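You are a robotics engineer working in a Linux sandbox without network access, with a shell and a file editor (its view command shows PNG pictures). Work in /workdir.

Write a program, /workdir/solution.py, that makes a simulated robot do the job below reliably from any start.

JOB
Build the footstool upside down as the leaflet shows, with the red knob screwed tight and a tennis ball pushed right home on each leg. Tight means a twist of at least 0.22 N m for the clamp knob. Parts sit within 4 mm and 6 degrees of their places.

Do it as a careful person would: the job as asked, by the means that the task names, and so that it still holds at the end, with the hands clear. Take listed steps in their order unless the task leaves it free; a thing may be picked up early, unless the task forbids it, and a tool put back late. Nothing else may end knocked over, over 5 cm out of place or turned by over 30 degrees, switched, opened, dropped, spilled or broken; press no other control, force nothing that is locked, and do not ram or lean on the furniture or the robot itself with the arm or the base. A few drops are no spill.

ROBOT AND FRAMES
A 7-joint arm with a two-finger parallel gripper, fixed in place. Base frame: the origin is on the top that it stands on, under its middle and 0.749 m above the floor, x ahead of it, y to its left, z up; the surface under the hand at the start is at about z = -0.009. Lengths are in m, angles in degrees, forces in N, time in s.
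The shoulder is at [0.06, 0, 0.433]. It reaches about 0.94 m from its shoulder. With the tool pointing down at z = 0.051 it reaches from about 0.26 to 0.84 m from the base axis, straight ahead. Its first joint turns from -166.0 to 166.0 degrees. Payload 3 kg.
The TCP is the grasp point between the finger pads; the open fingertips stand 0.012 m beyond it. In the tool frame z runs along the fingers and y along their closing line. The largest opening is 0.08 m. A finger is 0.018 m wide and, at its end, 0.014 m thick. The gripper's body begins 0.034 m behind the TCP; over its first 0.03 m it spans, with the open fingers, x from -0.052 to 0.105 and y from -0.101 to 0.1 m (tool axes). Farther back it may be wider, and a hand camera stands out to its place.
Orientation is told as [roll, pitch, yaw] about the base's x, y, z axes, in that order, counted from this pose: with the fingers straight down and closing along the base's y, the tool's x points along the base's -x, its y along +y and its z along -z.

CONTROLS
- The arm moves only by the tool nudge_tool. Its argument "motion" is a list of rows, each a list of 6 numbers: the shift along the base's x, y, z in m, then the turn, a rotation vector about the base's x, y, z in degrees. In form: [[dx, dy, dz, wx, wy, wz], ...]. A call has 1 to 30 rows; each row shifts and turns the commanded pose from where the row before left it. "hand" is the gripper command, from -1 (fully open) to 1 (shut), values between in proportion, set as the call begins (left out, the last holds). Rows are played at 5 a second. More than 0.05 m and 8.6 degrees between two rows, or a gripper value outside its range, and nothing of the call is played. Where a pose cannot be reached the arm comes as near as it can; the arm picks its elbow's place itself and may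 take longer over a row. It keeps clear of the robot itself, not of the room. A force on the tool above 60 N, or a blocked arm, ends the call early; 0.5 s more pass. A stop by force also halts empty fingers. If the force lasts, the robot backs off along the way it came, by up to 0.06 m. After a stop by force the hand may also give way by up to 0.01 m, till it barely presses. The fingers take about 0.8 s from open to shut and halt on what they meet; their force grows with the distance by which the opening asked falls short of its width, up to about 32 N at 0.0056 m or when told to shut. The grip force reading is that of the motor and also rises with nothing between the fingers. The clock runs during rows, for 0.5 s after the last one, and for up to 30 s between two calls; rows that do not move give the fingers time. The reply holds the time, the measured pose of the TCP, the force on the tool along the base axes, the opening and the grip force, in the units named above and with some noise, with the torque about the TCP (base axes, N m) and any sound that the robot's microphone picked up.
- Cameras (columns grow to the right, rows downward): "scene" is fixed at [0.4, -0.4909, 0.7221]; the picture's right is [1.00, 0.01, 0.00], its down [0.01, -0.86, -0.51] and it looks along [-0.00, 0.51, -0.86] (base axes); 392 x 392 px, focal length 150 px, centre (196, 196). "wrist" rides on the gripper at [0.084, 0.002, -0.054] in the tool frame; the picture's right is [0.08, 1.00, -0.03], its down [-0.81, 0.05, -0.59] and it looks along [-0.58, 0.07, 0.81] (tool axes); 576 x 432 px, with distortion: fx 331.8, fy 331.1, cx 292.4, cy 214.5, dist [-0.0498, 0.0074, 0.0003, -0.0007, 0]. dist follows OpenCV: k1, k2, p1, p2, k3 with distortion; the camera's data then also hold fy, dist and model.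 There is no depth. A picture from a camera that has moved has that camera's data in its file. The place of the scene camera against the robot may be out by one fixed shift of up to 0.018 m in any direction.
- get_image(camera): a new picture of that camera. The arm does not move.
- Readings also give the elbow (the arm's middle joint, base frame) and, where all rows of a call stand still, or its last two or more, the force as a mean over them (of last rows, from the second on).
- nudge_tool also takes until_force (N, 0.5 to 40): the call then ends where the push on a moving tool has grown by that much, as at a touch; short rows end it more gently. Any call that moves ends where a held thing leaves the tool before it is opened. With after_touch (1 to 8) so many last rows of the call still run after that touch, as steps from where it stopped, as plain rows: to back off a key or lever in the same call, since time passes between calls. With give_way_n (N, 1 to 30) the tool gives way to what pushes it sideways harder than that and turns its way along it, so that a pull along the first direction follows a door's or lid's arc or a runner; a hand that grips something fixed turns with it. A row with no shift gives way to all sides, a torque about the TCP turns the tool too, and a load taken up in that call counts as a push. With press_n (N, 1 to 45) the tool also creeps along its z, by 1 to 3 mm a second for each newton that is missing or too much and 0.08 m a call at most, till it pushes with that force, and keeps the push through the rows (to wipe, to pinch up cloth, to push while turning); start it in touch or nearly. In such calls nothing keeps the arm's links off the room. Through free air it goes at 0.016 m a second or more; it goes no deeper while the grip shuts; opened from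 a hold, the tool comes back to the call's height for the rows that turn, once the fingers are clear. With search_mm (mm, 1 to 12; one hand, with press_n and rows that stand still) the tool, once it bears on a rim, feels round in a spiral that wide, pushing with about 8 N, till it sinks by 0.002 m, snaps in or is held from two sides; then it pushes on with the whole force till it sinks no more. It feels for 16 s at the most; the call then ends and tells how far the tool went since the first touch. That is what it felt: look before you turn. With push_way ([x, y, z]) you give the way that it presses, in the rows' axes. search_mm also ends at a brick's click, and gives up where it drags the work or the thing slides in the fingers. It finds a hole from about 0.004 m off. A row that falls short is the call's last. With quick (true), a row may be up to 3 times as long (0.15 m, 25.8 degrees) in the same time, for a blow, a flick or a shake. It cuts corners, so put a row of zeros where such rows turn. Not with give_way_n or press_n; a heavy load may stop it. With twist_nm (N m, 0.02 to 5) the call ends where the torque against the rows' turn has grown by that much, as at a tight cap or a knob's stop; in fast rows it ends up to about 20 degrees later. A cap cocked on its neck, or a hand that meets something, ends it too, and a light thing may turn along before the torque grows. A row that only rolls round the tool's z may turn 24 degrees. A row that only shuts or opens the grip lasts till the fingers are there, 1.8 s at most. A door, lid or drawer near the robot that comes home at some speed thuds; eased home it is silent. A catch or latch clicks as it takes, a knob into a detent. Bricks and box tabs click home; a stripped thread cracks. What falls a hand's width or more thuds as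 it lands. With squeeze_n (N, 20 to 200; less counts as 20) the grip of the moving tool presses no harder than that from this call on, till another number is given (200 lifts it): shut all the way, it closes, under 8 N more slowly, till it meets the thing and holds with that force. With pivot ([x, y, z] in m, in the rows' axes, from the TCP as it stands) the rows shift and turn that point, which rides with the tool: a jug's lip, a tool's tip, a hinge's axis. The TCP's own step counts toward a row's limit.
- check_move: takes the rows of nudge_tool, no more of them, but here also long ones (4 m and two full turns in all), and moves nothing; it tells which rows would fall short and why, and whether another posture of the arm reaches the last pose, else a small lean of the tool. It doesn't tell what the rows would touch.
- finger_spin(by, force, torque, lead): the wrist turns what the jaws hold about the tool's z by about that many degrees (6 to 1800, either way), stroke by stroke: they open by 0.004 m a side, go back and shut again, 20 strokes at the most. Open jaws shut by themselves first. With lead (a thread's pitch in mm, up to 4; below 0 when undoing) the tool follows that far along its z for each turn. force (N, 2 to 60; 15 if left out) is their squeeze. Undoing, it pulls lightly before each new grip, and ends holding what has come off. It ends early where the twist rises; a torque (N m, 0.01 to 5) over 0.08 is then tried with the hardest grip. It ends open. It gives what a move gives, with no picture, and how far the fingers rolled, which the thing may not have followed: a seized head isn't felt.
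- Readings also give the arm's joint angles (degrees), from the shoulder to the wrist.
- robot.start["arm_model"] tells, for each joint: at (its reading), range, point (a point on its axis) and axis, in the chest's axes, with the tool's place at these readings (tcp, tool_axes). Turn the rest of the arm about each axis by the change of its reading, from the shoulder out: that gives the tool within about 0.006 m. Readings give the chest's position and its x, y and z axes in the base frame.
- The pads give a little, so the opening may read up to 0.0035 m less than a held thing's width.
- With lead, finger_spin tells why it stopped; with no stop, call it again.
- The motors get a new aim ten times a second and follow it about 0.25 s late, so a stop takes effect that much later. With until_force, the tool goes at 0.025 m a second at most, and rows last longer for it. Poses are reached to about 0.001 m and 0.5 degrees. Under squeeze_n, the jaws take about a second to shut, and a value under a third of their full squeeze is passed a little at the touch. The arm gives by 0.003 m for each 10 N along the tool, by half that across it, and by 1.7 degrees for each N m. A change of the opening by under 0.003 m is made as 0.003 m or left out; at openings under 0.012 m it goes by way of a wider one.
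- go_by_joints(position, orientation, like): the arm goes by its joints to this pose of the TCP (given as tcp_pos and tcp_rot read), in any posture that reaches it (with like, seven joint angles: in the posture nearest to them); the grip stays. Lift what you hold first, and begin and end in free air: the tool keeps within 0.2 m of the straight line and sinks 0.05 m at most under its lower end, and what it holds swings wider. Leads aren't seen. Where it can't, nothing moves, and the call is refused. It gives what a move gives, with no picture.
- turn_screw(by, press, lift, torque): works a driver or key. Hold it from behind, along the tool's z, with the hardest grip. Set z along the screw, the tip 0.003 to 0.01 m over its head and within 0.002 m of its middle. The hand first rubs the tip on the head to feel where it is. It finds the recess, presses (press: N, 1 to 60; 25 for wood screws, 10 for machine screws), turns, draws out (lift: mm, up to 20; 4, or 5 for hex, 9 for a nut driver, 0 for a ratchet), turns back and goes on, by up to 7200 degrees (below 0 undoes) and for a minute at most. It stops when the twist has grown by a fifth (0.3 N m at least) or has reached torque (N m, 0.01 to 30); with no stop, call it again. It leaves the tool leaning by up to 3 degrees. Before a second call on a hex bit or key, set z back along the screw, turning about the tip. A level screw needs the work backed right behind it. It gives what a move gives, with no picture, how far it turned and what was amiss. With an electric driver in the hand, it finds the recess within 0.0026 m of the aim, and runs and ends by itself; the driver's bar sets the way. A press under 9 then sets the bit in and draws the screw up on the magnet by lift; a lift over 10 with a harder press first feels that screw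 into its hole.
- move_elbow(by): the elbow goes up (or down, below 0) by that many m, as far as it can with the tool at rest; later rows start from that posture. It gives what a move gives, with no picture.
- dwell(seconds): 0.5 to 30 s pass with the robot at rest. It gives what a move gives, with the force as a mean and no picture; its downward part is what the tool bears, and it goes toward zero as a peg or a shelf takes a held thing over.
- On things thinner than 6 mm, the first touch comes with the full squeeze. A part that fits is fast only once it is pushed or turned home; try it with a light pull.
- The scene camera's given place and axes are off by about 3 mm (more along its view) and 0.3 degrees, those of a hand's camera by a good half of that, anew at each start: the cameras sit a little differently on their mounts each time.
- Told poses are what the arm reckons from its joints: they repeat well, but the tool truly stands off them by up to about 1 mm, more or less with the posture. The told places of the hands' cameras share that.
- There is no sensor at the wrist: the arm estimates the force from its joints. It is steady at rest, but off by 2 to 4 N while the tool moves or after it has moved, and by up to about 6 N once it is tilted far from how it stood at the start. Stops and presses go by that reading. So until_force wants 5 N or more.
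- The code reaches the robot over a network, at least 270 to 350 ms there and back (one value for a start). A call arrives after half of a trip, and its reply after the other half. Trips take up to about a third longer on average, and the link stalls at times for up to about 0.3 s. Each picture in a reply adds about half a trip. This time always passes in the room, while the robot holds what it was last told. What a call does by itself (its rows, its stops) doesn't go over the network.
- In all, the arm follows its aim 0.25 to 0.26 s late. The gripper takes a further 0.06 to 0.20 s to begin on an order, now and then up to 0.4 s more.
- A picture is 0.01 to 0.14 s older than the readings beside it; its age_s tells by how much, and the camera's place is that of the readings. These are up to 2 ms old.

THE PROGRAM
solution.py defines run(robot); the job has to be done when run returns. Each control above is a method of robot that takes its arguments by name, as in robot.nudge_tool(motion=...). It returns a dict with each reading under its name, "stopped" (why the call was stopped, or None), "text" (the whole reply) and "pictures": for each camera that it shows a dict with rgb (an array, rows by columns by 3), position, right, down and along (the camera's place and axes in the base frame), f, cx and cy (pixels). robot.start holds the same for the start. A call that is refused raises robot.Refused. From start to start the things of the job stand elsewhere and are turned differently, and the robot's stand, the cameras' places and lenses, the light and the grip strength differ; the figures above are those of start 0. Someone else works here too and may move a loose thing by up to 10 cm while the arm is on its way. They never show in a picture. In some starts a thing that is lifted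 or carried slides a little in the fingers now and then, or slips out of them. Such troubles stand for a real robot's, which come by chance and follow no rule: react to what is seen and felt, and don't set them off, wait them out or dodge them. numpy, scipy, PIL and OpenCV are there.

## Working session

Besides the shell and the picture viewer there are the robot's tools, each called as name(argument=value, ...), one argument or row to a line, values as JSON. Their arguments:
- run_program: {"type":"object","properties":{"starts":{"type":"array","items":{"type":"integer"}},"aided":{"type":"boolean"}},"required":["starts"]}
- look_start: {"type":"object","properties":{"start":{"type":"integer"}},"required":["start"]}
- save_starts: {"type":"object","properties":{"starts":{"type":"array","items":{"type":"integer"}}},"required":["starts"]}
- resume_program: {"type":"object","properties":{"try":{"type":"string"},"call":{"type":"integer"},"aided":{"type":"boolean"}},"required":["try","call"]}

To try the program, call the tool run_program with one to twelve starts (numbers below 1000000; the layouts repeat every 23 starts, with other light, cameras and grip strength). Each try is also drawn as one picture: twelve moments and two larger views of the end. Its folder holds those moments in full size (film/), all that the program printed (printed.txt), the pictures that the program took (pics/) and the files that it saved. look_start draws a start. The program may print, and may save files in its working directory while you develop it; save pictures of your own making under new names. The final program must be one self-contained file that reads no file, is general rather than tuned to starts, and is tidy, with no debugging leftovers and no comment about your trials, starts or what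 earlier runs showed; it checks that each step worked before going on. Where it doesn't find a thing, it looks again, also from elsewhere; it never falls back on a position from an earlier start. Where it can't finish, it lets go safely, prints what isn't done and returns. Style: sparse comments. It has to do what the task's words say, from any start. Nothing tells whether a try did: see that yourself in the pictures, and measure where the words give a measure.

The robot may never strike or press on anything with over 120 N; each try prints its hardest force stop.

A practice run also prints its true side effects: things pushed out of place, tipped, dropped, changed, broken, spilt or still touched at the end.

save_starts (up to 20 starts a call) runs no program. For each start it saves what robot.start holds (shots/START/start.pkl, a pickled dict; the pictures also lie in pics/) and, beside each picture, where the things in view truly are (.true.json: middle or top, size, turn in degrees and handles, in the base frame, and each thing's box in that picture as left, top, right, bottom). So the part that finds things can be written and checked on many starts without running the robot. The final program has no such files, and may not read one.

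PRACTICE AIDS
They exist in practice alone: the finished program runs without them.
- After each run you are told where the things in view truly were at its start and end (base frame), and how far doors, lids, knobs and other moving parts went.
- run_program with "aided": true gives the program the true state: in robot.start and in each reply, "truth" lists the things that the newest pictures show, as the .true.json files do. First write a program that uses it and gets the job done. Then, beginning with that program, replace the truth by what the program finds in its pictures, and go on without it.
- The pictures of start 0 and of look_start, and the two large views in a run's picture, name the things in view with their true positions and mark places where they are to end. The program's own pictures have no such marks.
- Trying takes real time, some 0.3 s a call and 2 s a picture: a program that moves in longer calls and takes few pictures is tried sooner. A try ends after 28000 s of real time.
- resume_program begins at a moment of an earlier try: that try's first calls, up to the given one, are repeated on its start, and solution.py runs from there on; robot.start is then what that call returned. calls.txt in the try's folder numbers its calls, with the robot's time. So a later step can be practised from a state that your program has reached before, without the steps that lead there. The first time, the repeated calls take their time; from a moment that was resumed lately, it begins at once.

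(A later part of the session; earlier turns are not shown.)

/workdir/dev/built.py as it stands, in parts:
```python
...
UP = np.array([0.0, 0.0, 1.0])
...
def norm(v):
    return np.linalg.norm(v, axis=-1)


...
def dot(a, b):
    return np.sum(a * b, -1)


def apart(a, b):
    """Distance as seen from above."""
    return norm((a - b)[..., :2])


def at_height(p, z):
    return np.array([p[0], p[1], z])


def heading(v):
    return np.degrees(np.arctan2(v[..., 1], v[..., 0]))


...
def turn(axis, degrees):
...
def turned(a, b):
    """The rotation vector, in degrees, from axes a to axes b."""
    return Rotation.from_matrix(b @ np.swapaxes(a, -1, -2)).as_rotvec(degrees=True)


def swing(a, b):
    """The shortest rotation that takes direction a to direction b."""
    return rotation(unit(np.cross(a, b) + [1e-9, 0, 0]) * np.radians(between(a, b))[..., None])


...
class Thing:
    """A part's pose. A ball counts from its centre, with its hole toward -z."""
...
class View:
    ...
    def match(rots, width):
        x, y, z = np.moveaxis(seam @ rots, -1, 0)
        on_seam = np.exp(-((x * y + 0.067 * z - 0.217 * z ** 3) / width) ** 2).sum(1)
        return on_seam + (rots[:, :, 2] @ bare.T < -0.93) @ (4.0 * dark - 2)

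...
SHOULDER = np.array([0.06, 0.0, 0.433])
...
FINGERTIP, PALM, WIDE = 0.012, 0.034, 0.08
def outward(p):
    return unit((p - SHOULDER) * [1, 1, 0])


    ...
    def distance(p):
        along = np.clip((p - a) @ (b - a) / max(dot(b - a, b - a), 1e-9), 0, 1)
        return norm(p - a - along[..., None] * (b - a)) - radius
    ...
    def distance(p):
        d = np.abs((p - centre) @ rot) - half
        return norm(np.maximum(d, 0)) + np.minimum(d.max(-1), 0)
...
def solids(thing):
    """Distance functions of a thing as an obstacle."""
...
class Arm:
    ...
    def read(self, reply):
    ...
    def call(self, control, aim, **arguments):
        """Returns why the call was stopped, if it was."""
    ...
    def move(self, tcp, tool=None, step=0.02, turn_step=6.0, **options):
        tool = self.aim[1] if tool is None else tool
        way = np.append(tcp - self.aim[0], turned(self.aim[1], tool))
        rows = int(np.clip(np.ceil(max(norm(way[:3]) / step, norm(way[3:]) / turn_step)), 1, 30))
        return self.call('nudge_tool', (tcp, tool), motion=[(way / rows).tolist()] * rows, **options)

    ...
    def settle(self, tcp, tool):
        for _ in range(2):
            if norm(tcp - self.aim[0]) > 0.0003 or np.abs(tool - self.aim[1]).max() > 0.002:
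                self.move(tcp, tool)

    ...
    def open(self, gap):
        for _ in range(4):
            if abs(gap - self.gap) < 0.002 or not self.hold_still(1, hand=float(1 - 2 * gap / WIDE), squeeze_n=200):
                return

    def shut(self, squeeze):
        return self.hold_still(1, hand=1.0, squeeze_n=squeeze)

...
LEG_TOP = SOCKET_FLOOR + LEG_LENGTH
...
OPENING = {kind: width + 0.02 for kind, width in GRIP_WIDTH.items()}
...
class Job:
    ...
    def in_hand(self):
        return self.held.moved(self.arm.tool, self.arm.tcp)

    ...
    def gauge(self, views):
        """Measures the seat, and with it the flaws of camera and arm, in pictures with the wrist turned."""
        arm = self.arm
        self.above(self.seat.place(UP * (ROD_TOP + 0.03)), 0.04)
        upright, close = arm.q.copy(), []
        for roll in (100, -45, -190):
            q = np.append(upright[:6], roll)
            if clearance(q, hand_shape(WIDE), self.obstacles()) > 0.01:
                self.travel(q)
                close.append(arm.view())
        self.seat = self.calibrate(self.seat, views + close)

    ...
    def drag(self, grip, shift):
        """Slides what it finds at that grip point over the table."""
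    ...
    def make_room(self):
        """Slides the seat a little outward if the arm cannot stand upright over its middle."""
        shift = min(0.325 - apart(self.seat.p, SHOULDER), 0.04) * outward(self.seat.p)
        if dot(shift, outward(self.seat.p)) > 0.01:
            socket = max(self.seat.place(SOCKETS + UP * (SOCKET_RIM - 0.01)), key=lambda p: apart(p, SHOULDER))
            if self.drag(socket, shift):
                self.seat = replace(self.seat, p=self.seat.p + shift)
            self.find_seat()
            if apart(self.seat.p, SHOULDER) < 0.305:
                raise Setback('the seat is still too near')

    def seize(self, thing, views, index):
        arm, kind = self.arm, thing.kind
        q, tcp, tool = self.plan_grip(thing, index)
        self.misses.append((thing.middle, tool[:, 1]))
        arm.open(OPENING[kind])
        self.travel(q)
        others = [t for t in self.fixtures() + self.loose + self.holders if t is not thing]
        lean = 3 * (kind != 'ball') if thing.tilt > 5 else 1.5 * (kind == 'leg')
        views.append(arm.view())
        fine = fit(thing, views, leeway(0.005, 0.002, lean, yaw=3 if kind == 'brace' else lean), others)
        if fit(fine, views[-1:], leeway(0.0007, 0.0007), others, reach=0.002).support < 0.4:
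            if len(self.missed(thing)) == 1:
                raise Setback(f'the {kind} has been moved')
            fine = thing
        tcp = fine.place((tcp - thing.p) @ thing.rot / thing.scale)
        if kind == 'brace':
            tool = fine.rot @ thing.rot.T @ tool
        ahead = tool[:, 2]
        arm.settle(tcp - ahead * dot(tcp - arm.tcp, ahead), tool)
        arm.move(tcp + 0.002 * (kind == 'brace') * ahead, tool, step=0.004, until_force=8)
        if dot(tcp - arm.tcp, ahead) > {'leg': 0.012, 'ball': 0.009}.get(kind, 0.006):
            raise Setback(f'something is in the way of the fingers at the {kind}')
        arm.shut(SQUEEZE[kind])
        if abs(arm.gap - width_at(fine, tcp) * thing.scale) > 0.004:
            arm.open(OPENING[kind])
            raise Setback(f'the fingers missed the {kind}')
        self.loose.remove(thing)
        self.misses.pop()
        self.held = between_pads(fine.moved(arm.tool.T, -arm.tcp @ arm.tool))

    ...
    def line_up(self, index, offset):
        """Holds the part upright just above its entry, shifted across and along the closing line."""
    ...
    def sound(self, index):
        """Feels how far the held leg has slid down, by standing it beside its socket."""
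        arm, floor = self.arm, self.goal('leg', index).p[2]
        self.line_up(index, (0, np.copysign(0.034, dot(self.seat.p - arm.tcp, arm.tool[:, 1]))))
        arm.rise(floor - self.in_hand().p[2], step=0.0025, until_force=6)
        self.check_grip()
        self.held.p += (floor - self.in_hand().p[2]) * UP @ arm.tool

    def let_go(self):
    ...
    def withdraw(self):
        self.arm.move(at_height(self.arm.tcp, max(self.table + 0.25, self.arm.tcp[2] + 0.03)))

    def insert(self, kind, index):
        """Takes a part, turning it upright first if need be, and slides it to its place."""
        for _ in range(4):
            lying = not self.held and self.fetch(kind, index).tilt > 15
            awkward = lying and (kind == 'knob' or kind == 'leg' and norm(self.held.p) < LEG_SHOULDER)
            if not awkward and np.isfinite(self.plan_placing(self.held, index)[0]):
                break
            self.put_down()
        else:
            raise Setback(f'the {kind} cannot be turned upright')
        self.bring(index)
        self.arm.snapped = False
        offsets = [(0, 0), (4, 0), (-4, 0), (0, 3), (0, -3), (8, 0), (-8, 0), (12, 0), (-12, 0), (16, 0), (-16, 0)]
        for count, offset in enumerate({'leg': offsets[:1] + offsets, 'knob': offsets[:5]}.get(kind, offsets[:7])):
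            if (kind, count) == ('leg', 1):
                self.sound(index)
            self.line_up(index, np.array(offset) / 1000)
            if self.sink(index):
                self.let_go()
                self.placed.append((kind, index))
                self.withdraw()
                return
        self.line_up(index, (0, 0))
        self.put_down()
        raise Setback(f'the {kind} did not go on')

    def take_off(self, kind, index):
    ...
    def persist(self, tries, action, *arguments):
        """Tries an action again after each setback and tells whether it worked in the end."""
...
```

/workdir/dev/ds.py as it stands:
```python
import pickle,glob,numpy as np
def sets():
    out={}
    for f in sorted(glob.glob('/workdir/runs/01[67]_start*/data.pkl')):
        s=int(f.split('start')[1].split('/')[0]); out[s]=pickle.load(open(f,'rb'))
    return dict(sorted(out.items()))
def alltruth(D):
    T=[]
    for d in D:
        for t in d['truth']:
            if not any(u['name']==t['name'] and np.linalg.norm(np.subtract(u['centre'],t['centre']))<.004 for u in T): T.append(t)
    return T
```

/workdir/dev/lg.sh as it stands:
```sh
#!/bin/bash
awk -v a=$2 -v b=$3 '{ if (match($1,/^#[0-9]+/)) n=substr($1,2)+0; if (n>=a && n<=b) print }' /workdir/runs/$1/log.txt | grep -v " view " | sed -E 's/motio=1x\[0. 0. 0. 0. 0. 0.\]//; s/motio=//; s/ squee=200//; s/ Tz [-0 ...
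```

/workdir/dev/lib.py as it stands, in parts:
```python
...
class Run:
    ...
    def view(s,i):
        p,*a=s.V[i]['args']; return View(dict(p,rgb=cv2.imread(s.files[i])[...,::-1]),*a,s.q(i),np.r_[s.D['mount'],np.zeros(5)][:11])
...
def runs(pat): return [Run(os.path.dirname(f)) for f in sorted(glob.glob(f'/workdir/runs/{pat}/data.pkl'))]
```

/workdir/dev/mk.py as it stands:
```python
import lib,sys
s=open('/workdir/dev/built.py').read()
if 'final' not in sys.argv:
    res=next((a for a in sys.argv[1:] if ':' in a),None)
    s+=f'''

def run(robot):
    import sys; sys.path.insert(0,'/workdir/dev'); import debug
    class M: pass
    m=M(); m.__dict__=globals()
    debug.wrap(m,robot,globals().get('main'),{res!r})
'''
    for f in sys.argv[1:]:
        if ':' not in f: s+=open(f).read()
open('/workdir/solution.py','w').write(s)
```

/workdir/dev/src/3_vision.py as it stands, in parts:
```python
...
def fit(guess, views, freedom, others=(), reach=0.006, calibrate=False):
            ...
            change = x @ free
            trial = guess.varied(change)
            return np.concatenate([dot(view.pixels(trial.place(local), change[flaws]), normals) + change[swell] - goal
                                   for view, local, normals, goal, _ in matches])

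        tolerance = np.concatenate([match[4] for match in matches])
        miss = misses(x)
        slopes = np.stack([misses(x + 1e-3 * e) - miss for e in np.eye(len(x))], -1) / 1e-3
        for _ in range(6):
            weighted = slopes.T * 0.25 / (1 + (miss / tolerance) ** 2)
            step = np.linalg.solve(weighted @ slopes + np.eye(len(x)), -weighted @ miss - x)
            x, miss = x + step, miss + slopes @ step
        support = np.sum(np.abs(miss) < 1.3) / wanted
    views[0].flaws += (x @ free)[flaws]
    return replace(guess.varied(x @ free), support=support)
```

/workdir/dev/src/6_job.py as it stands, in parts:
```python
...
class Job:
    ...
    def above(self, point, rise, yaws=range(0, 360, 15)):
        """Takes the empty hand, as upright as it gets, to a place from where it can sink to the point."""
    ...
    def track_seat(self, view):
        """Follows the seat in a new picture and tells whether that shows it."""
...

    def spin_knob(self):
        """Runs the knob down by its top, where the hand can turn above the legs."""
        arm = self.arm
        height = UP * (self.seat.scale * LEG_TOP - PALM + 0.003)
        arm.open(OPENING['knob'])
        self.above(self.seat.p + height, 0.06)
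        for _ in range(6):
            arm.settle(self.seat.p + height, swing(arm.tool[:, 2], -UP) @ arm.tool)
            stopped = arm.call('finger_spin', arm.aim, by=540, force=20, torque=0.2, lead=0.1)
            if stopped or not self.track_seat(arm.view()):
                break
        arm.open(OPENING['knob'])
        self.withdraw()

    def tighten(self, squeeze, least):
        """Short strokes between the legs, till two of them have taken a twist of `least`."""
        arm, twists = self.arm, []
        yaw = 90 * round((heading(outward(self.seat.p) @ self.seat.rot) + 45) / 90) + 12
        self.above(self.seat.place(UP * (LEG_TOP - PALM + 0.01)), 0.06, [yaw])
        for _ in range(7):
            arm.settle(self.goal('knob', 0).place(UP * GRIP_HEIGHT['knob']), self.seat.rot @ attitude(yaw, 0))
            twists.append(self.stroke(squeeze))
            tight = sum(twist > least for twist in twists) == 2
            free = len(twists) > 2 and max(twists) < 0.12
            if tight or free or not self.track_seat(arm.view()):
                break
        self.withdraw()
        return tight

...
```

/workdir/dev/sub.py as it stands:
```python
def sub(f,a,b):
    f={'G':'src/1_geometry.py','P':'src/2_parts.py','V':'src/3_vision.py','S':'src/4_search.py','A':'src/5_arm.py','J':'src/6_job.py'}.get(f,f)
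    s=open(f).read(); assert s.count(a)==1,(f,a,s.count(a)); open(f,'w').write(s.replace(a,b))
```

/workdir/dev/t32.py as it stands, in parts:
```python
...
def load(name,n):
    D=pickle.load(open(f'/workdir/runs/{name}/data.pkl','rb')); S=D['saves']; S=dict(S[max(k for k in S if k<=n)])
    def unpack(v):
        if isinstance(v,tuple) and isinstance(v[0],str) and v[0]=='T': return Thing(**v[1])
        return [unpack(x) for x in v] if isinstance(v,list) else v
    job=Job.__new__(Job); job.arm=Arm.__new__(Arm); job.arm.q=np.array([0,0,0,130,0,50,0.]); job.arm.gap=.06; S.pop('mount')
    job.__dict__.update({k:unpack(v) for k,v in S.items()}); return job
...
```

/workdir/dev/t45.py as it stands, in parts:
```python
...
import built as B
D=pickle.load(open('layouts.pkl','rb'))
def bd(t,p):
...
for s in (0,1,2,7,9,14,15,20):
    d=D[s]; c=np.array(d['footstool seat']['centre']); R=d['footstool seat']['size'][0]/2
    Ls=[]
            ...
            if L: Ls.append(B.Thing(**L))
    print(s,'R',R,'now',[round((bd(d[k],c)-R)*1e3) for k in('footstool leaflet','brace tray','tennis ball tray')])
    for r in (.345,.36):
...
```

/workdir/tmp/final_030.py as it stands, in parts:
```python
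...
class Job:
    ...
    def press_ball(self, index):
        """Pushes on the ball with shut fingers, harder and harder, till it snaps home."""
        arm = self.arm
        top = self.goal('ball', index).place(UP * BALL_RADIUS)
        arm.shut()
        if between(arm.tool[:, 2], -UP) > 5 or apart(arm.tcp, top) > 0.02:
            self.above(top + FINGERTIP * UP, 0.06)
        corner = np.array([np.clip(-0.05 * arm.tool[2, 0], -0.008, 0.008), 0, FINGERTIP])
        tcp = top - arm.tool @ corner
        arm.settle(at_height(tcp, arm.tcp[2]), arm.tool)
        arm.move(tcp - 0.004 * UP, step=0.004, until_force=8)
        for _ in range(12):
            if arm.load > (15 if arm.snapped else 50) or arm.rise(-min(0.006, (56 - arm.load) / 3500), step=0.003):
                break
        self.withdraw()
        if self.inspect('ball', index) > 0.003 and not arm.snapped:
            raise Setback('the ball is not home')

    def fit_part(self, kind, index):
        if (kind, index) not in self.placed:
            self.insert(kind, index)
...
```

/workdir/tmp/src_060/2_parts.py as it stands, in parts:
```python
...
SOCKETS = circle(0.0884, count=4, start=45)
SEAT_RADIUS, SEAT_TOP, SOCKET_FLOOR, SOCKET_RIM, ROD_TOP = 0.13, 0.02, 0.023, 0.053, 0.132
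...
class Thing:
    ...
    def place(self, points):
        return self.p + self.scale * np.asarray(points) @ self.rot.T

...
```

```bash
cd /workdir/dev && cat > e2.py <<'E'
from sub import sub
sub('J','''        lean = 3 * (kind != 'ball') if thing.tilt > 5 else 1.5 * (kind == 'leg')
''','''        lean = 3 * (thing.tilt > 5 and kind != 'ball')
''')
sub('J','''        """Feels how far the held leg has slid down, by standing it beside its socket."""''','''        """Feels whether and how far the held leg has slid down, by standing it beside its socket."""''')
sub('J','''        self.held.p += (floor - self.in_hand().p[2]) * UP @ arm.tool
''','''        slide = self.in_hand().p[2] - floor
        self.held.p -= slide * UP @ arm.tool
        return slide > 0.005
''')
sub('J','''        offsets = [(0, 0), (4, 0), (-4, 0), (0, 3), (0, -3), (8, 0), (-8, 0), (12, 0), (-12, 0), (16, 0), (-16, 0)]
        for count, offset in enumerate({'leg': offsets[:1] + offsets, 'knob': offsets[:5]}.get(kind, offsets[:7])):
            if (kind, count) == ('leg', 1):
                self.sound(index)
            self.line_up(index, np.array(offset) / 1000)
''','''        offsets = [(0, 0), (4, 0), (-4, 0), (0, 3), (0, -3), (8, 0), (-8, 0)]
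        for offset in {'leg': offsets[:1] * 2, 'knob': offsets[:5]}.get(kind, offsets):
            self.line_up(index, np.array(offset) / 1000)
''')
sub('J','''                self.withdraw()
                return
        self.line_up(index, (0, 0))
''','''                self.withdraw()
                return
            if kind == 'leg' and not self.sound(index):  # each miss tips a leg further, so it is gripped afresh
                break
        self.line_up(index, (0, 0))
''')
sub('J','''        shift = min(0.325 - apart(self.seat.p, SHOULDER), 0.04) * outward(self.seat.p)
        if dot(shift, outward(self.seat.p)) > 0.01:
            socket = max(self.seat.place(SOCKETS + UP * (SOCKET_RIM - 0.01)), key=lambda p: apart(p, SHOULDER))
            if self.drag(socket, shift):
''','''        lack = 0.33 - apart(self.seat.p, SHOULDER)
        if lack > 0.012:
            veers = np.arange(-45, 46, 5)
            shifts = turn(2, veers) @ outward(self.seat.p) * (lack / np.cos(np.radians(veers)))[:, None]
            room = [distance(self.seat.p + shifts) - TRAY_RIM * (t is not self.leaflet)
                    for t in [self.leaflet] + self.loose + self.holders for distance in solids(t)]
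            shift = shifts[np.argmax(np.min(room, 0) - 0.2 * norm(shifts))]
            socket = max(self.seat.place(SOCKETS + UP * (SOCKET_RIM - 0.01)), key=lambda p: dot(p, shift))
            if self.drag(socket, shift):
''')
sub('J','''        arm = self.arm
        height = UP * (self.seat.scale * LEG_TOP - PALM + 0.003)
''','''        arm, place = self.arm, self.seat.p
        height = UP * (self.seat.scale * LEG_TOP - PALM + 0.003)
''')
sub('J','''        for _ in range(6):
            arm.settle(self.seat.p + height, swing(arm.tool[:, 2], -UP) @ arm.tool)
            stopped = arm.call('finger_spin', arm.aim, by=540, force=20, torque=0.2, lead=0.1)
''','''        for _ in range(12):
            arm.settle(self.seat.p + height, swing(arm.tool[:, 2], -UP) @ arm.tool)
            if apart(self.seat.p, place) > 0.005:  # a light stool creeps along with the strokes
                arm.shut(20)
                arm.move(place + height, step=0.003)
                arm.open(OPENING['knob'])
                self.seat = replace(self.seat, p=place)
            stopped = arm.call('finger_spin', arm.aim, by=280, force=20, torque=0.08, lead=0.1)
''')
E
python3 e2.py; sed -n 1,92p src/2_parts.py
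```

```text
# ---------------------------------------------------------------- the parts, at scale 1, from the middle of their feet

SOCKETS = circle(0.0884, count=4, start=45)
SEAT_RADIUS, SEAT_TOP, SOCKET_FLOOR, SOCKET_RIM, ROD_TOP = 0.13, 0.02, 0.023, 0.053, 0.132
LEG_LENGTH, LEG_SHOULDER, LEG_WIDTH = 0.154, 0.082, 0.0236
BRACE_HEIGHT, RING_HEIGHT, RING_WIDTH = 0.015, 0.008, 0.032
KNOB_HEIGHT = 0.022
BALL_RADIUS, BALL_MIDDLE = 0.0312, 0.0285
TRAY_FLOOR = 0.004
HOLDERS = {'cup': (0.024, 0.018), 'peg': (0.016, 0.008)}  # height and radius; legs and balls come in these
LEAFLET = np.array([0.203, 0.093, 0.256])  # half width, half depth, height; it leans back toward +y


def lathe(*profile):
    return np.vstack([circle(radius, z) for radius, z in profile])


def block(xs, ys, zs):
    return np.stack(combinations(xs, ys, zs), -1)


def brace_pieces():
    section = block([0.01, 0.017], [0], [RING_HEIGHT])
    ring = [np.vstack([section @ turn(2, a + step).T for step in (0, 10, 20)]) for a in range(0, 360, 20)]
    arm = block([0, 0.075], [-0.0085, 0.0085], [0.0065])
    return ([lathe((0.012, 0.007), (0.012, BRACE_HEIGHT))] + [arm @ turn(2, heading(s)).T for s in SOCKETS]
            + [piece + s for s in SOCKETS for piece in ring])


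# Each outline is that of a union of convex pieces. The seat is known by its sockets' flanges.
PIECES = {
    'seat': [circle(0.026, SOCKET_FLOOR) + s for s in SOCKETS],
    'leg': [lathe((0.0108, 0), (LEG_WIDTH / 2, 0.002), (LEG_WIDTH / 2, LEG_SHOULDER)),
            lathe((0.009, LEG_SHOULDER), (0.009, 0.1503), (0.0065, LEG_LENGTH))],
    'brace': brace_pieces(),
    'knob': [lathe((0.0164, 0.006), (0.0164, 0.019), (0.013, KNOB_HEIGHT)), lathe((0.008, 0), (0.008, 0.006))],
    'ball': [lathe(*[(BALL_RADIUS * np.sin(a), BALL_RADIUS * np.cos(a)) for a in np.linspace(0, np.pi, 25)])],
}
# Pieces that hide what is behind them, but give no clear outline.
SCREENS = {
    'cup': [lathe((0.016, 0), (0.016, 0.024))],
    'seat': [lathe((0.016, SEAT_TOP), (0.016, SOCKET_RIM)) + s for s in SOCKETS]
    + [lathe((0.004, SEAT_TOP), (0.004, ROD_TOP))],
}
# Round-ended rods (from, to, radius) that cover a part as an obstacle.
RODS = {
    'seat': [(s + UP * SEAT_TOP, s + UP * 0.042, 0.018) for s in SOCKETS] + [(UP * SEAT_TOP, UP * 0.128, 0.005)],
    'leg': [(UP * 0.01, UP * 0.144, 0.011)],
    'brace': [(1.06 * s + UP * 0.006, -1.06 * s + UP * 0.006, 0.011) for s in SOCKETS[:2]],
    'knob': [(UP * 0.012, UP * 0.012, 0.017)],
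    'ball': [(UP * 0, UP * 0, 0.032)],
}
MIDDLE = {'seat': SEAT_TOP, 'leg': LEG_LENGTH / 2, 'brace': BRACE_HEIGHT / 2, 'knob': KNOB_HEIGHT / 2, 'ball': 0.0}


@dataclass(eq=False)
class Thing:
    """A part's pose. A ball counts from its centre, with its hole toward -z."""
    kind: str
    p: np.ndarray
    rot: np.ndarray = field(default_factory=lambda: np.eye(3))
    scale: float = 1.0
    support: float = 0.0

    def place(self, points):
        return self.p + self.scale * np.asarray(points) @ self.rot.T

    @property
    def axis(self):
        return self.rot[:, 2]

    @property
    def tilt(self):
        return between(self.axis, UP)

    @property
    def middle(self):
        return self.place(UP * MIDDLE[self.kind])

    @property
    def hull(self):
        return self.place(np.vstack([*PIECES[self.kind], np.zeros(3)]))

    def moved(self, rot, shift):
        return replace(self, p=rot @ self.p + shift, rot=rot @ self.rot)

    def varied(self, change):
        return replace(self, p=self.p + change[:3], rot=rotation(change[3:6]) @ self.rot, scale=self.scale + change[6])


def best(things):
    return max(things, key=lambda thing: thing.support, default=None)
```

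```bash
cd /workdir/dev && python3 - <<'E'
from sub import sub
sub('J','''            room = [distance(self.seat.p + shifts) - TRAY_RIM * (t is not self.leaflet)
''','''            room = [distance(self.seat.p + shifts) - 0.05 * (t is not self.leaflet)  # trays reach beyond their parts
''')
E
cat > t56.py <<'E'
from lib import *
import built as B
D=pickle.load(open('layouts.pkl','rb'))
def bd(t,p):
    a=np.radians(t['yaw']); R=np.array([[np.cos(a),-np.sin(a)],[np.sin(a),np.cos(a)]])
    d=np.abs((p[:2]-t['centre'][:2])@R)-np.array(t['size'][:2])/2
    return np.linalg.norm(np.maximum(d,0))
for p in ('031*','036*','041*','045*','060*'):
  for R in runs(p):
    s=int(R.name.split('start')[1])%23
    if s not in (0,1,2,7,9,14,15,20): continue
    S=R.D['saves'][min(R.D['saves'])]; d=D[s]; c=np.array(d['footstool seat']['centre'])
    j=Job.__new__(Job); U=lambda v:Thing(**v[1])
    j.seat=replace(U(S['seat']),p=at_height(c,U(S['seat']).p[2])); j.leaflet=U(S['leaflet']); j.loose=list(map(U,S['loose'])); j.holders=list(map(U,S['holders']))
    j.drag=lambda *a:True; j.find_seat=lambda:None; j.make_room(); q=j.seat.p; r=d['footstool seat']['size'][0]/2
    print(s,R.name,'len',round(float(apart(q,c))*1e3),'veer',round(float(heading(q-c)-heading(outward(c)))),'r',round(float(apart(q,SHOULDER))*1e3),[round((bd(d[k],q)-r)*1e3) for k in('footstool leaflet','brace tray','tennis ball tray')],round(min(f(q)-r for t in j.loose for f in solids(t))*1e3))
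E
python3 t56.py | sort -n
```

```text
0 045_start230 len 66 veer -45 r 333 [27, 32, 93] 89
1 031_start24 len 54 veer 25 r 331 [-12, 141, -16] 16
1 060_start231 len 69 veer -45 r 334 [-2, 77, 49] 85
1 060_start300 len 69 veer -45 r 334 [-2, 77, 49] 83
2 031_start25 len 50 veer -25 r 331 [20, 25, 54] 49
2 041_start25 len 50 veer -25 r 331 [20, 25, 54] 49
2 060_start301 len 53 veer -30 r 331 [23, 20, 58] 43
7 031_start30 len 53 veer -45 r 332 [11, 21, 63] 56
7 045_start237 len 53 veer -45 r 332 [11, 21, 63] 56
7 060_start306 len 53 veer -45 r 332 [11, 21, 63] 57
9 031_start32 len 80 veer -45 r 335 [1, -7, 65] 41
9 041_start147 len 80 veer -45 r 335 [1, -7, 65] 40
9 041_start32 len 80 veer -45 r 335 [1, -7, 65] 41
14 036_start37 len 76 veer -45 r 334 [6, 78, 79] 106
14 045_start244 len 76 veer -45 r 334 [6, 78, 79] 106
15 036_start38 len 70 veer -45 r 334 [12, 36, 82] 75
15 041_start38 len 70 veer -45 r 334 [12, 36, 82] 75
15 045_start38 len 70 veer -45 r 334 [12, 36, 82] 75
15 060_start38 len 70 veer -45 r 334 [12, 36, 82] 75
20 036_start43 len 61 veer -45 r 333 [16, 59, 62] 72
```

```bash
cd /workdir/dev && python3 - <<'E'
from sub import sub
sub('J','''            room = [distance(self.seat.p + shifts) - 0.05 * (t is not self.leaflet)  # trays reach beyond their parts
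''','''            beyond = {'leaflet': -0.025, 'brace': 0.035, 'cup': 0.02, 'peg': 0.05}  # where foot or tray really ends
            room = [distance(self.seat.p + shifts) - beyond.get(t.kind, 0)
''')
sub('J','lack = 0.33 - apart(self.seat.p, SHOULDER)','lack = min(0.33 - apart(self.seat.p, SHOULDER), 0.048)')
E
python3 t56.py | sort -n | awk '!s[$1 $4 $6]++'; python3 mk.py 060_start38:196; cat > x9.py <<'E'


def main(job):
    if ('knob', 0) not in job.placed: job.placed.append(('knob', 0))
    job.loose = [t for t in job.loose if t.kind != 'knob']
    job.persist(2, job.fit_part, 'knob', 0)
E
python3 mk.py x9.py 060_start38:196
```

```text
0 045_start230 len 66 veer -45 r 333 [27, 32, 93] 89
1 031_start24 len 51 veer 20 r 329 [-12, 136, -10] 21
1 060_start231 len 68 veer -45 r 332 [-2, 77, 49] 84
2 031_start25 len 56 veer -35 r 332 [26, 15, 64] 38
7 031_start30 len 53 veer -45 r 332 [11, 21, 63] 56
9 031_start32 len 68 veer -45 r 325 [5, -1, 62] 49
14 036_start37 len 68 veer -45 r 328 [8, 79, 76] 105
15 036_start38 len 68 veer -45 r 332 [12, 37, 81] 75
20 036_start43 len 61 veer -45 r 333 [16, 59, 62] 72
```

resume_program(
  try="060_start38",
  call=196,
  aided=true,
)

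```text
start 38: the program ran to its end; ended at 906 s after 138 calls; force stops 0; side effects: the hand isn't clear of fs knob; picture: runs/062_start38/film.png
truly, at the start (base frame, m): footstool leg middle [0.624, 0.096, 0.081], turned -76.0 degrees; footstool leg middle [0.165, -0.416, 0.081], turned 30.0 degrees; footstool leg middle [0.578, 0.043, 0.081], turned -1.0 degrees; footstool leg middle [0.11, -0.46, 0.081], turned -173.0 degrees; cross brace middle [0.064, -0.308, 0.009], turned 132.0 degrees; tennis ball middle [0.548, 0.137, 0.032], turned -170.0 degrees; tennis ball middle [0.481, 0.063, 0.032], turned 143.0 degrees; tennis ball middle [0.473, 0.204, 0.032], turned 118.0 degrees; tennis ball middle [0.406, 0.129, 0.032], turned 121.0 degrees; tennis ball tray middle [0.503, 0.11, 0.011], turned -132.0 degrees; footstool leaflet middle [0.686, -0.067, 0.123], turned -135.0 degrees; footstool seat middle [0.315, -0.117, 0.065], turned -136.0 degrees
truly, at the end (base frame, m): footstool leg middle [0.379, -0.164, 0.101], turned -126.0 degrees; footstool leg middle [0.378, -0.034, 0.101], turned 81.0 degrees; footstool leg middle [0.249, -0.165, 0.101], turned -47.0 degrees; footstool leg middle [0.248, -0.035, 0.101], turned -173.0 degrees; cross brace middle [0.313, -0.099, 0.114], turned -179.0 degrees; tennis ball middle [0.547, 0.137, 0.032], turned -170.0 degrees; tennis ball middle [0.481, 0.063, 0.032], turned 143.0 degrees; tennis ball middle [0.473, 0.204, 0.032], turned 118.0 degrees; tennis ball middle [0.406, 0.129, 0.032], turned 121.0 degrees; clamp knob middle [0.313, -0.099, 0.133], turned 177.0 degrees; footstool seat middle [0.313, -0.099, 0.065], turned -179.0 degrees; tennis ball tray middle [0.503, 0.11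, 0.011], turned -132.0 degrees; brace tray middle [0.103, -0.338, 0.011], turned -141.0 degrees; footstool leaflet middle [0.688, -0.066, 0.123], turned -135.0 degrees
```

```bash
cd /workdir/dev && ./lg.sh 062_start38 196 400 220 | grep -v "SEAT T\|0. 0. 0. 0. 0. -3" | sed 's/by=280 force=20 torqu=0.08 lead=0.1//' | head -50; cat > kn3.py <<'E'
import pickle,sys
for r in sys.argv[1:]:
    V=pickle.load(open(f'/workdir/runs/{r}/data.pkl','rb'))['views']; o=[]
    for v in V:
        K=[t for t in v['truth'] if 'knob' in t['name']]; S=[t for t in v['truth'] if 'seat' in t['name']]
        if K and S and K[0]['centre'][2]>.1:
            a=round((K[0]['yaw']-S[0]['yaw'])%360)
            if not o or o[-1][1]!=a: o.append((v['n'],a,round((K[0]['foot_top_z'][0]-S[0]['foot_top_z'][0])*1e3),round(S[0]['yaw'])))
    print(r,*[f'#{n}:{a}/z{z}/s{s}' for n,a,z,s in o])
E
python3 kn3.py 062_start38
```

```text
 INSPECT knob 0 6.3
 #198 go_by [-25 -9 0 171 0 18 -69] -> [346.9 -133.3 211.2] [0.3 -0.1 44.1] F [0.3 -0.6 1.2] gap 50.8 
 #199 nudge 3x[-0. 0. -60. ] -> [346.7 -133.1 150.9] [-0.2 -0.1 44.1] F [1.1 0.6 -0.1] gap 50.8 
 #200 finge  -> [347. -132.7 150.3] [-0.2 0.1 -56.2] F [0.3 0.1 1.6] gap 50.6 [280.0, 3] [-1 8 -16 168 27 5 12]
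 #202 nudge 1x[0.1 -0.2 1.2 0. -0.2 0. ] -> [346.8 -132.5 151.6] [0.2 -0.2 -56.2] F [0.3 -0.4 1.9] gap 50.6 
 #203 finge  -> [323.1 -114.3 154.6] [-0.2 0.2 -156.3] F [1.3 0.5 1.4] gap 50.6 [280.0, 3] [21 6 -31 171 46 5 100]
 SEAT False seat [347.1 -132.9 -0.2] s1.00 tool [10.9 27.6 -3. ] tilt 0.0/0
 #205 nudge 5x[0. 0. 95.2 ] -> [323.1 -113.9 249.5] [-0.1 0.4 -156.3] F [0.5 0.6 0.3] gap 50.6 
 SEAT False seat [347.1 -132.9 -0.2] s1.00 tool [10.9 27.6 -2.9] tilt 0.0/0
 #207 nudge 7x[0. 0. 60. ] -> [323.6 -114.7 309.9] [-0.1 0.4 -156.3] F [3. -0.4 -0.1] gap 50.6 
 #208 go_by [67 48 -86 155 48 81 24] -> [279.5 -105.1 206.5] [-32. 20. -99.4] F [0.9 -0.4 1.9] gap 50.6 
 #209 go_by [35 23 -57 142 33 84 -39] -> [339.7 -63.3 215. ] [37.4 40.7 2.1] F [0.6 -0.2 1.2] gap 50.6 
 #210 go_by [3 -2 -29 130 18 86 -102] -> [439.4 -115.2 371.6] [31.7 -21.8 63.5] F [0.5 1.5 0.8] gap 50.6 
 #211 go_by [-29 -28 0 117 3 88 -165] -> [417.3 -193. 636.3] [-3. 1.6 135.5] F [0. 1.2 -0.8] gap 50.6 
 #212 go_by [-29 -16 0 117 3 88 -165] -> [446.1 -209.6 547.5] [0. -10.3 135.1] F [0.2 -0.2 -0.6] gap 50.6 
 #213 go_by [-6 -4 -23 140 1 54 -165] -> [446.5 -209.6 317.2] [0. -10.1 135.2] F [1.7 -0.2 1. ] gap 50.6 
 #215 go_by [-62 -36 5 163 16 56 -112] -> [251.9 -252.6 359. ] [0. -10.2 44.7] F [1.7 1.1 0.2] gap 50.6 
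 FINDSEAT seat [325.2 -111.8 -0.2] s1.00 tool [-0.1 0.7 -3. ] tilt 0.0/0
 INSPECT knob 0 6.0
 #217 go_by [-29 -11 5 170 12 30 -160] -> [325.1 -111.7 211.9] [0.1 -10. 125.4] F [1.2 0.2 0.9] gap 50.6 
 #218 nudge 3x[0. 0. -60. -8.1 -5.8 -0.2] -> [325.3 -112. 151.1] [0.2 0. 125.5] F [2.1 0.2 1.1] gap 50.6 
 #219 finge  -> [312.1 -104.6 149.9] [0. -0.7 26.1] F [0.4 -0.6 0.5] gap 51.3 [280.0, 5] [-10 6 1 173 45 0 -81]
 #221 nudge 1x[15.2 -4.2 1.6 -0.3 0.6 0. ] -> [326.6 -107.8 150.4] [0.4 0. 26.1] F [-1.8 2. -2.3] gap 51.7 
 #222 nudge 1x[0.7 -1. 1.1 -0.4 -0.2 -0. ] -> [326.7 -108. 151.5] [-0.2 0. 26.1] F [-3.5 5.8 -5.3] gap 52.2 
 #223 finge  -> [315. -100.6 147.3] [0.4 -0.3 46. ] F [0.5 0.5 0.4] gap 50.6 [280.0, 6] [-8 6 -2 173 41 1 -97]
 SEAT False seat [327.3 -108.8 -0.2] s0.71 tool [-2.2 -13.6 -3. ] tilt 0.0/0
 #225 nudge 6x[0. 0. 102.5 ] -> [314.9 -99.9 250.7] [0.3 -0.4 46. ] F [1.8 0.6 0. ] gap 50.6 
 SEAT False seat [327.3 -108.8 -0.2] s0.71 tool [-2.2 -13.6 -3. ] tilt 0.0/0
 #227 nudge 6x[0. 0. 60. ] -> [315. -99.9 310.2] [0.3 -0.4 46. ] F [0.6 0.8 -0.8] gap 50.6 
 #228 nudge 6x[0. 0. 60. ] -> [314.7 -100.2 370.4] [0.3 -0.4 46. ] F [0.5 -0.6 -1.6] gap 50.6 
 #229 go_by [80 42 -100 160 34 86 -95] -> [231.3 -87.5 253.1] [41.7 16.8 38.4] F [2.4 0.8 1.5] gap 50.6 
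 #230 go_by [55 9 -73 156 18 87 -80] -> [235.4 -20.5 248.1] [63.4 11.1 51.5] F [1.5 2.2 1.3] gap 50.6 
 #231 go_by [31 -23 -46 151 2 88 -65] -> [309.7 -21.3 346. ] [45. -0.2 58.1] F [0. 0.3 1.9] gap 50.6 
 #232 go_by [6 -56 -18 146 -15 89 -50] -> [315.1 -100. 541.1] [0.3 -0.2 45.9] F [1.8 -0.2 -1.6] gap 50.6 
 #233 go_by [-20 -10 8 147 -1 53 -192] -> [451.1 -92.6 317.1] [0. -9.9 -179.9] F [1.1 -0.6 1.3] gap 50.6 
 #235 go_by [-33 -19 -12 149 4 57 -137] -> [344.9 -261.3 358.8] [0.2 -10. 89.6] F [2.1 0.3 0.9] gap 50.6 
 FINDSEAT seat [315.6 -101. -0.2] s0.99 tool [-0.5 0.4 -2.9] tilt 0.0/0
 INSPECT knob 0 3.7
 #237 go_by [-19 -5 4 161 -17 53 -15] -> [315.9 -100.7 217.6] [-0.3 30. 13.1] F [1.5 0.1 2.1] gap 50.6 
 #238 nudge 6x[0. 0. -73.4 6.9 -29.2 0. ] -> [315.7 -101.5 144.8] [-0.1 0.1 13.2] F [0. 0.1 0.7] gap 50.6 
 #239 nudge hand=1.0 squee=32 -> [315.8 -101.5 144.6] [0. 0.1 13.2] F [-0.5 0.2 3.2] gap 32.7 
 #248 nudge hand=-0.275 -> [315.9 -101.7 144.5] [-0.3 0.1 -10.6] F [0.1 0.7 1. ] gap 51.5 
 #250 nudge 4x[-0.9 0.2 -0.2 0.3 -0.1 23.9] -> [314.3 -101.4 140.9] [0.3 -0.1 13.4] F [1.2 0. 0.6] gap 51.5 
 #251 nudge 1x[0.6 -0.1 3.4 -0.3 0. -0.1] -> [315. -101.1 143.9] [0.3 -0.1 13.3] F [0.9 0.5 0.5] gap 51.5 
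 #252 nudge hand=1.0 squee=32 -> [315.3 -101.2 144. ] [-0.2 0. 13.3] F [1. -0.2 1.8] gap 33.1 
 #261 nudge hand=-0.275 -> [315.5 -101.4 143.9] [-0.2 -0.1 -10.8] F [0.7 1.5 -0.2] gap 51.1 
 #263 nudge 5x[-0.4 0.1 0.5 0.2 0.1 24.1] -> [314.5 -101.1 140.3] [0.2 0.1 13.3] F [-0.5 0.3 0.7] gap 51.1 
 #264 nudge 1x[0.5 -0.1 4. -0.2 -0.1 0. ] -> [314.8 -100.9 145. ] [0.2 0.1 13.1] F [1.1 0.3 -0.4] gap 51.1 
 #265 nudge hand=1.0 squee=32 -> [315.1 -101.2 145. ] [0.2 0.1 13.1] F [2.2 -0.5 0.1] gap 33.4 
 #274 nudge hand=-0.275 -> [315. -101. 144.8] [0.4 -0.2 -10.8] F [1.2 0. 0.2] gap 51.3 
062_start38 #1:282/z133/s-136 #201:4/z132/s-136 #204:108/z131/s-159 #220:207/z130/s-166 #224:300/z129/s-179 #249:276/z129/s-179 #262:251/z129/s-179 #281:307/z128/s-179 #284:27/z127/s-179 #287:107/z126/s-179 #290:187/z125/s-179 #294:43/z125/s-179 #308:21/z125/s-179 #320:5/z125/s-179
```

```bash
cd /workdir/dev
python3 - <<'E'
s=open('src/6_job.py').read()
a=s.index("    def spin_knob(self):"); b=s.index("    def tighten(self")
s=s[:a]+'''    def spin_knob(self):
        """Runs the knob down by its top, where the hand can turn above the legs, till two strokes in a row stall."""
        arm, stalls = self.arm, 0
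        height = UP * (self.seat.scale * LEG_TOP - PALM + 0.003)
        arm.open(OPENING['knob'])
        self.above(self.seat.p + height, 0.06, heading(outward(self.seat.p) @ self.seat.rot) + np.arange(0, 91, 15))
        upright = swing(arm.tool[:, 2], -UP) @ arm.tool
        for _ in range(30):
            arm.settle(self.seat.p + height, turn(2, 60) @ upright)
            arm.shut(20)
            stopped = arm.move(arm.aim[0], turn(2, -60) @ upright, turn_step=8, twist_nm=0.15)
            stalls = stalls + 1 if stopped and turned(upright, arm.tool)[2] > 30 else 0
            arm.open(OPENING['knob'])
            if stalls == 2 or not self.track_seat(arm.view()):
                break
        self.withdraw()

'''+s[b:]
open('src/6_job.py','w').write(s)
E
cat > sp.py <<'E'
import re,sys,numpy as np
for r in sys.argv[1:]:
    o=[];y0=0
    for l in open(f'/workdir/runs/{r}/log.txt'):
        m=re.match(r'  #(\d+) nudge (.*?) -> t(\d+) \[(.*?)\] \[(.*?)\] F \[(.*?)\] Tz (\S+) gap (\S+)(.*)',l)
        if m:
            y=float(m.group(5).split()[2])
            if 'twist' in m.group(2):
                p=np.array(m.group(4).split(),float); p0=p if not o else p0
                o.append(f"{(y0-y)%360:.0f}{'S' if 'row' in m.group(9) else ''}{'!'+m.group(9) if 'limit' in m.group(9) else ''}/{m.group(7)}/d{np.linalg.norm(p-p0):.0f}")
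            y0=y
        if l.startswith(('TIGHT','PRINT',' INSPECT knob',' SEAT False')) and o: o.append('<'+l.strip()[:50]+'>')
        if l.startswith('STEP ball'): break
    print(r,*o)
E
python3 mk.py x9.py 060_start38:196
```

```text
(no output)
```

resume_program(
  try="060_start38",
  call=196,
  aided=true,
)

```text
start 38: the program ran to its end; ended at 835 s after 199 calls; force stops 0; side effects: none; picture: runs/063_start38/film.png
truly, at the start (base frame, m): footstool leg middle [0.624, 0.096, 0.081], turned -76.0 degrees; footstool leg middle [0.165, -0.416, 0.081], turned 30.0 degrees; footstool leg middle [0.578, 0.043, 0.081], turned -1.0 degrees; footstool leg middle [0.11, -0.46, 0.081], turned -173.0 degrees; cross brace middle [0.064, -0.308, 0.009], turned 132.0 degrees; tennis ball middle [0.548, 0.137, 0.032], turned -170.0 degrees; tennis ball middle [0.481, 0.063, 0.032], turned 143.0 degrees; tennis ball middle [0.473, 0.204, 0.032], turned 118.0 degrees; tennis ball middle [0.406, 0.129, 0.032], turned 121.0 degrees; tennis ball tray middle [0.503, 0.11, 0.011], turned -132.0 degrees; footstool leaflet middle [0.686, -0.067, 0.123], turned -135.0 degrees; footstool seat middle [0.315, -0.117, 0.065], turned -136.0 degrees
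truly, at the end (base frame, m): footstool leg middle [0.433, -0.135, 0.101], turned -82.0 degrees; footstool leg middle [0.343, -0.042, 0.101], turned 124.0 degrees; footstool leg middle [0.34, -0.225, 0.101], turned -4.0 degrees; footstool leg middle [0.25, -0.132, 0.101], turned -129.0 degrees; cross brace middle [0.342, -0.134, 0.114], turned -136.0 degrees; tennis ball middle [0.547, 0.137, 0.032], turned -170.0 degrees; tennis ball middle [0.481, 0.063, 0.032], turned 143.0 degrees; tennis ball middle [0.473, 0.204, 0.032], turned 118.0 degrees; tennis ball middle [0.406, 0.129, 0.032], turned 121.0 degrees; clamp knob middle [0.342, -0.134, 0.133], turned -132.0 degrees; footstool seat middle [0.342, -0.134, 0.065], turned -136.0 degrees; tennis ball tray middle [0.503, 0.11, 0.011], turned -132.0 degrees; footstool leaflet middle [0.688, -0.066, 0.123], turned -135.0 degrees; brace tray middle [0.103, -0.338, 0.011], turned -141.0 degrees
```

```bash
cd /workdir/dev && python3 sp.py 063_start38; python3 kn3.py 063_start38
```

```text
063_start38 120/-0.01/d0 120/-0.01/d1 120/-0.02/d1 120/0.03/d0 17S/0.09/d1 94S/0.04/d1 120/-0.04/d2 83S/0.08/d4 42S/0.04/d5 120/-0.05/d5 120/-0.02/d5 19S/0.05/d5 18S/-0.03/d5 <INSPECT knob 0 3.3> <TIGHT False [0.06, -0.01, 0.05]> 120/0.09/d5 120/-0.04/d6 120/-0.06/d6 120/0.0/d6 120/0.15/d6 120/-0.04/d6 120/0.01/d6 120/0.02/d7 120/0.11/d7 120/0.11/d7 9S/0.06/d7 20S/-0.13/d7 <INSPECT knob 0 -0.3> <TIGHT True [0.36, 0.45]>
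063_start38 #1:282/z133/s-136 #203:162/z133/s-136 #208:42/z132/s-136 #213:281/z132/s-136 #218:160/z131/s-136 #223:143/z131/s-136 #228:49/z131/s-136 #233:289/z131/s-136 #238:205/z130/s-136 #243:164/z130/s-136 #248:43/z130/s-136 #253:282/z129/s-136 #258:263/z129/s-136 #264:244/z129/s-136 #278:220/z129/s-136 #291:195/z129/s-136 #311:51/z129/s-136 #316:291/z128/s-136 #321:171/z128/s-136 #326:51/z127/s-136 #331:291/z127/s-136 #336:171/z126/s-136 #341:51/z126/s-136 #346:291/z126/s-136 #351:171/z125/s-136 #356:51/z125/s-136 #361:41/z125/s-136 #367:31/z125/s-136 #381:9/z125/s-136
```

```bash
cd /workdir/dev && python3 kn3.py 060_start300 060_start231 060_start304 060_start306 060_start302 060_start303 060_start236; python3 - <<'E'
from sub import sub
sub('J','till two strokes in a row stall','till three strokes in a row stall')
sub('J','if stalls == 2 or','if stalls == 3 or')
E
awk 'length>120{print FILENAME": "FNR}' src/*.py; python3 mk.py
```

```text
060_start300 #181:310/z169/s-108 #190:129/z130/s-108 #193:308/z128/s-108 #196:127/z126/s-105 #200:128/z125/s-105 #214:112/z125/s-105 #227:96/z125/s-105 #240:95/z125/s-105 #253:94/z125/s-105 #279:93/z125/s-105 #313:92/z125/s-105 #326:91/z125/s-105 #352:90/z125/s-105 #365:87/z125/s-105 #382:85/z125/s-105
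060_start231 #183:340/z168/s-108 #188:341/z132/s-108 #192:164/z130/s-108 #195:343/z128/s-108 #198:163/z126/s-108 #202:152/z125/s-108 #216:132/z125/s-108 #229:125/z125/s-108 #242:124/z125/s-108 #255:122/z125/s-108 #268:121/z125/s-108 #281:120/z125/s-108 #294:118/z125/s-108 #315:108/z125/s-108 #332:107/z125/s-108
060_start304 #176:196/z167/s-116 #182:197/z133/s-116 #186:15/z131/s-116 #189:193/z129/s-116 #192:13/z127/s-116 #195:193/z125/s-116 #200:61/z124/s-116 #213:38/z124/s-116 #226:33/z124/s-116 #267:32/z124/s-116 #297:33/z124/s-116 #318:32/z124/s-116 #355:33/z124/s-116
060_start306 #184:61/z167/s-150 #193:240/z128/s-150 #196:60/z127/s-150 #199:240/z125/s-150 #203:294/z124/s-150 #216:274/z124/s-150 #228:260/z124/s-150 #241:246/z123/s-150 #259:244/z123/s-150 #273:245/z123/s-150 #332:244/z123/s-150
060_start302 #164:213/z155/s116 #173:32/z122/s116 #176:213/z120/s116 #179:33/z119/s116 #182:213/z117/s116 #187:196/z116/s116 #200:174/z116/s116 #213:154/z116/s115 #228:145/z116/s115 #253:146/z116/s114
060_start303 #166:291/z161/s-150 #176:110/z125/s-150 #179:272/z123/s-160 #182:90/z121/s-160 #186:44/z120/s-159 #199:24/z120/s-159 #215:6/z120/s-160 #317:7/z120/s-161
060_start236 #159:103/z155/s-118 #168:282/z121/s-118 #171:101/z119/s-118 #174:280/z117/s-118 #179:114/z116/s-118 #192:93/z116/s-119 #205:78/z116/s-119 #221:66/z116/s-119
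```

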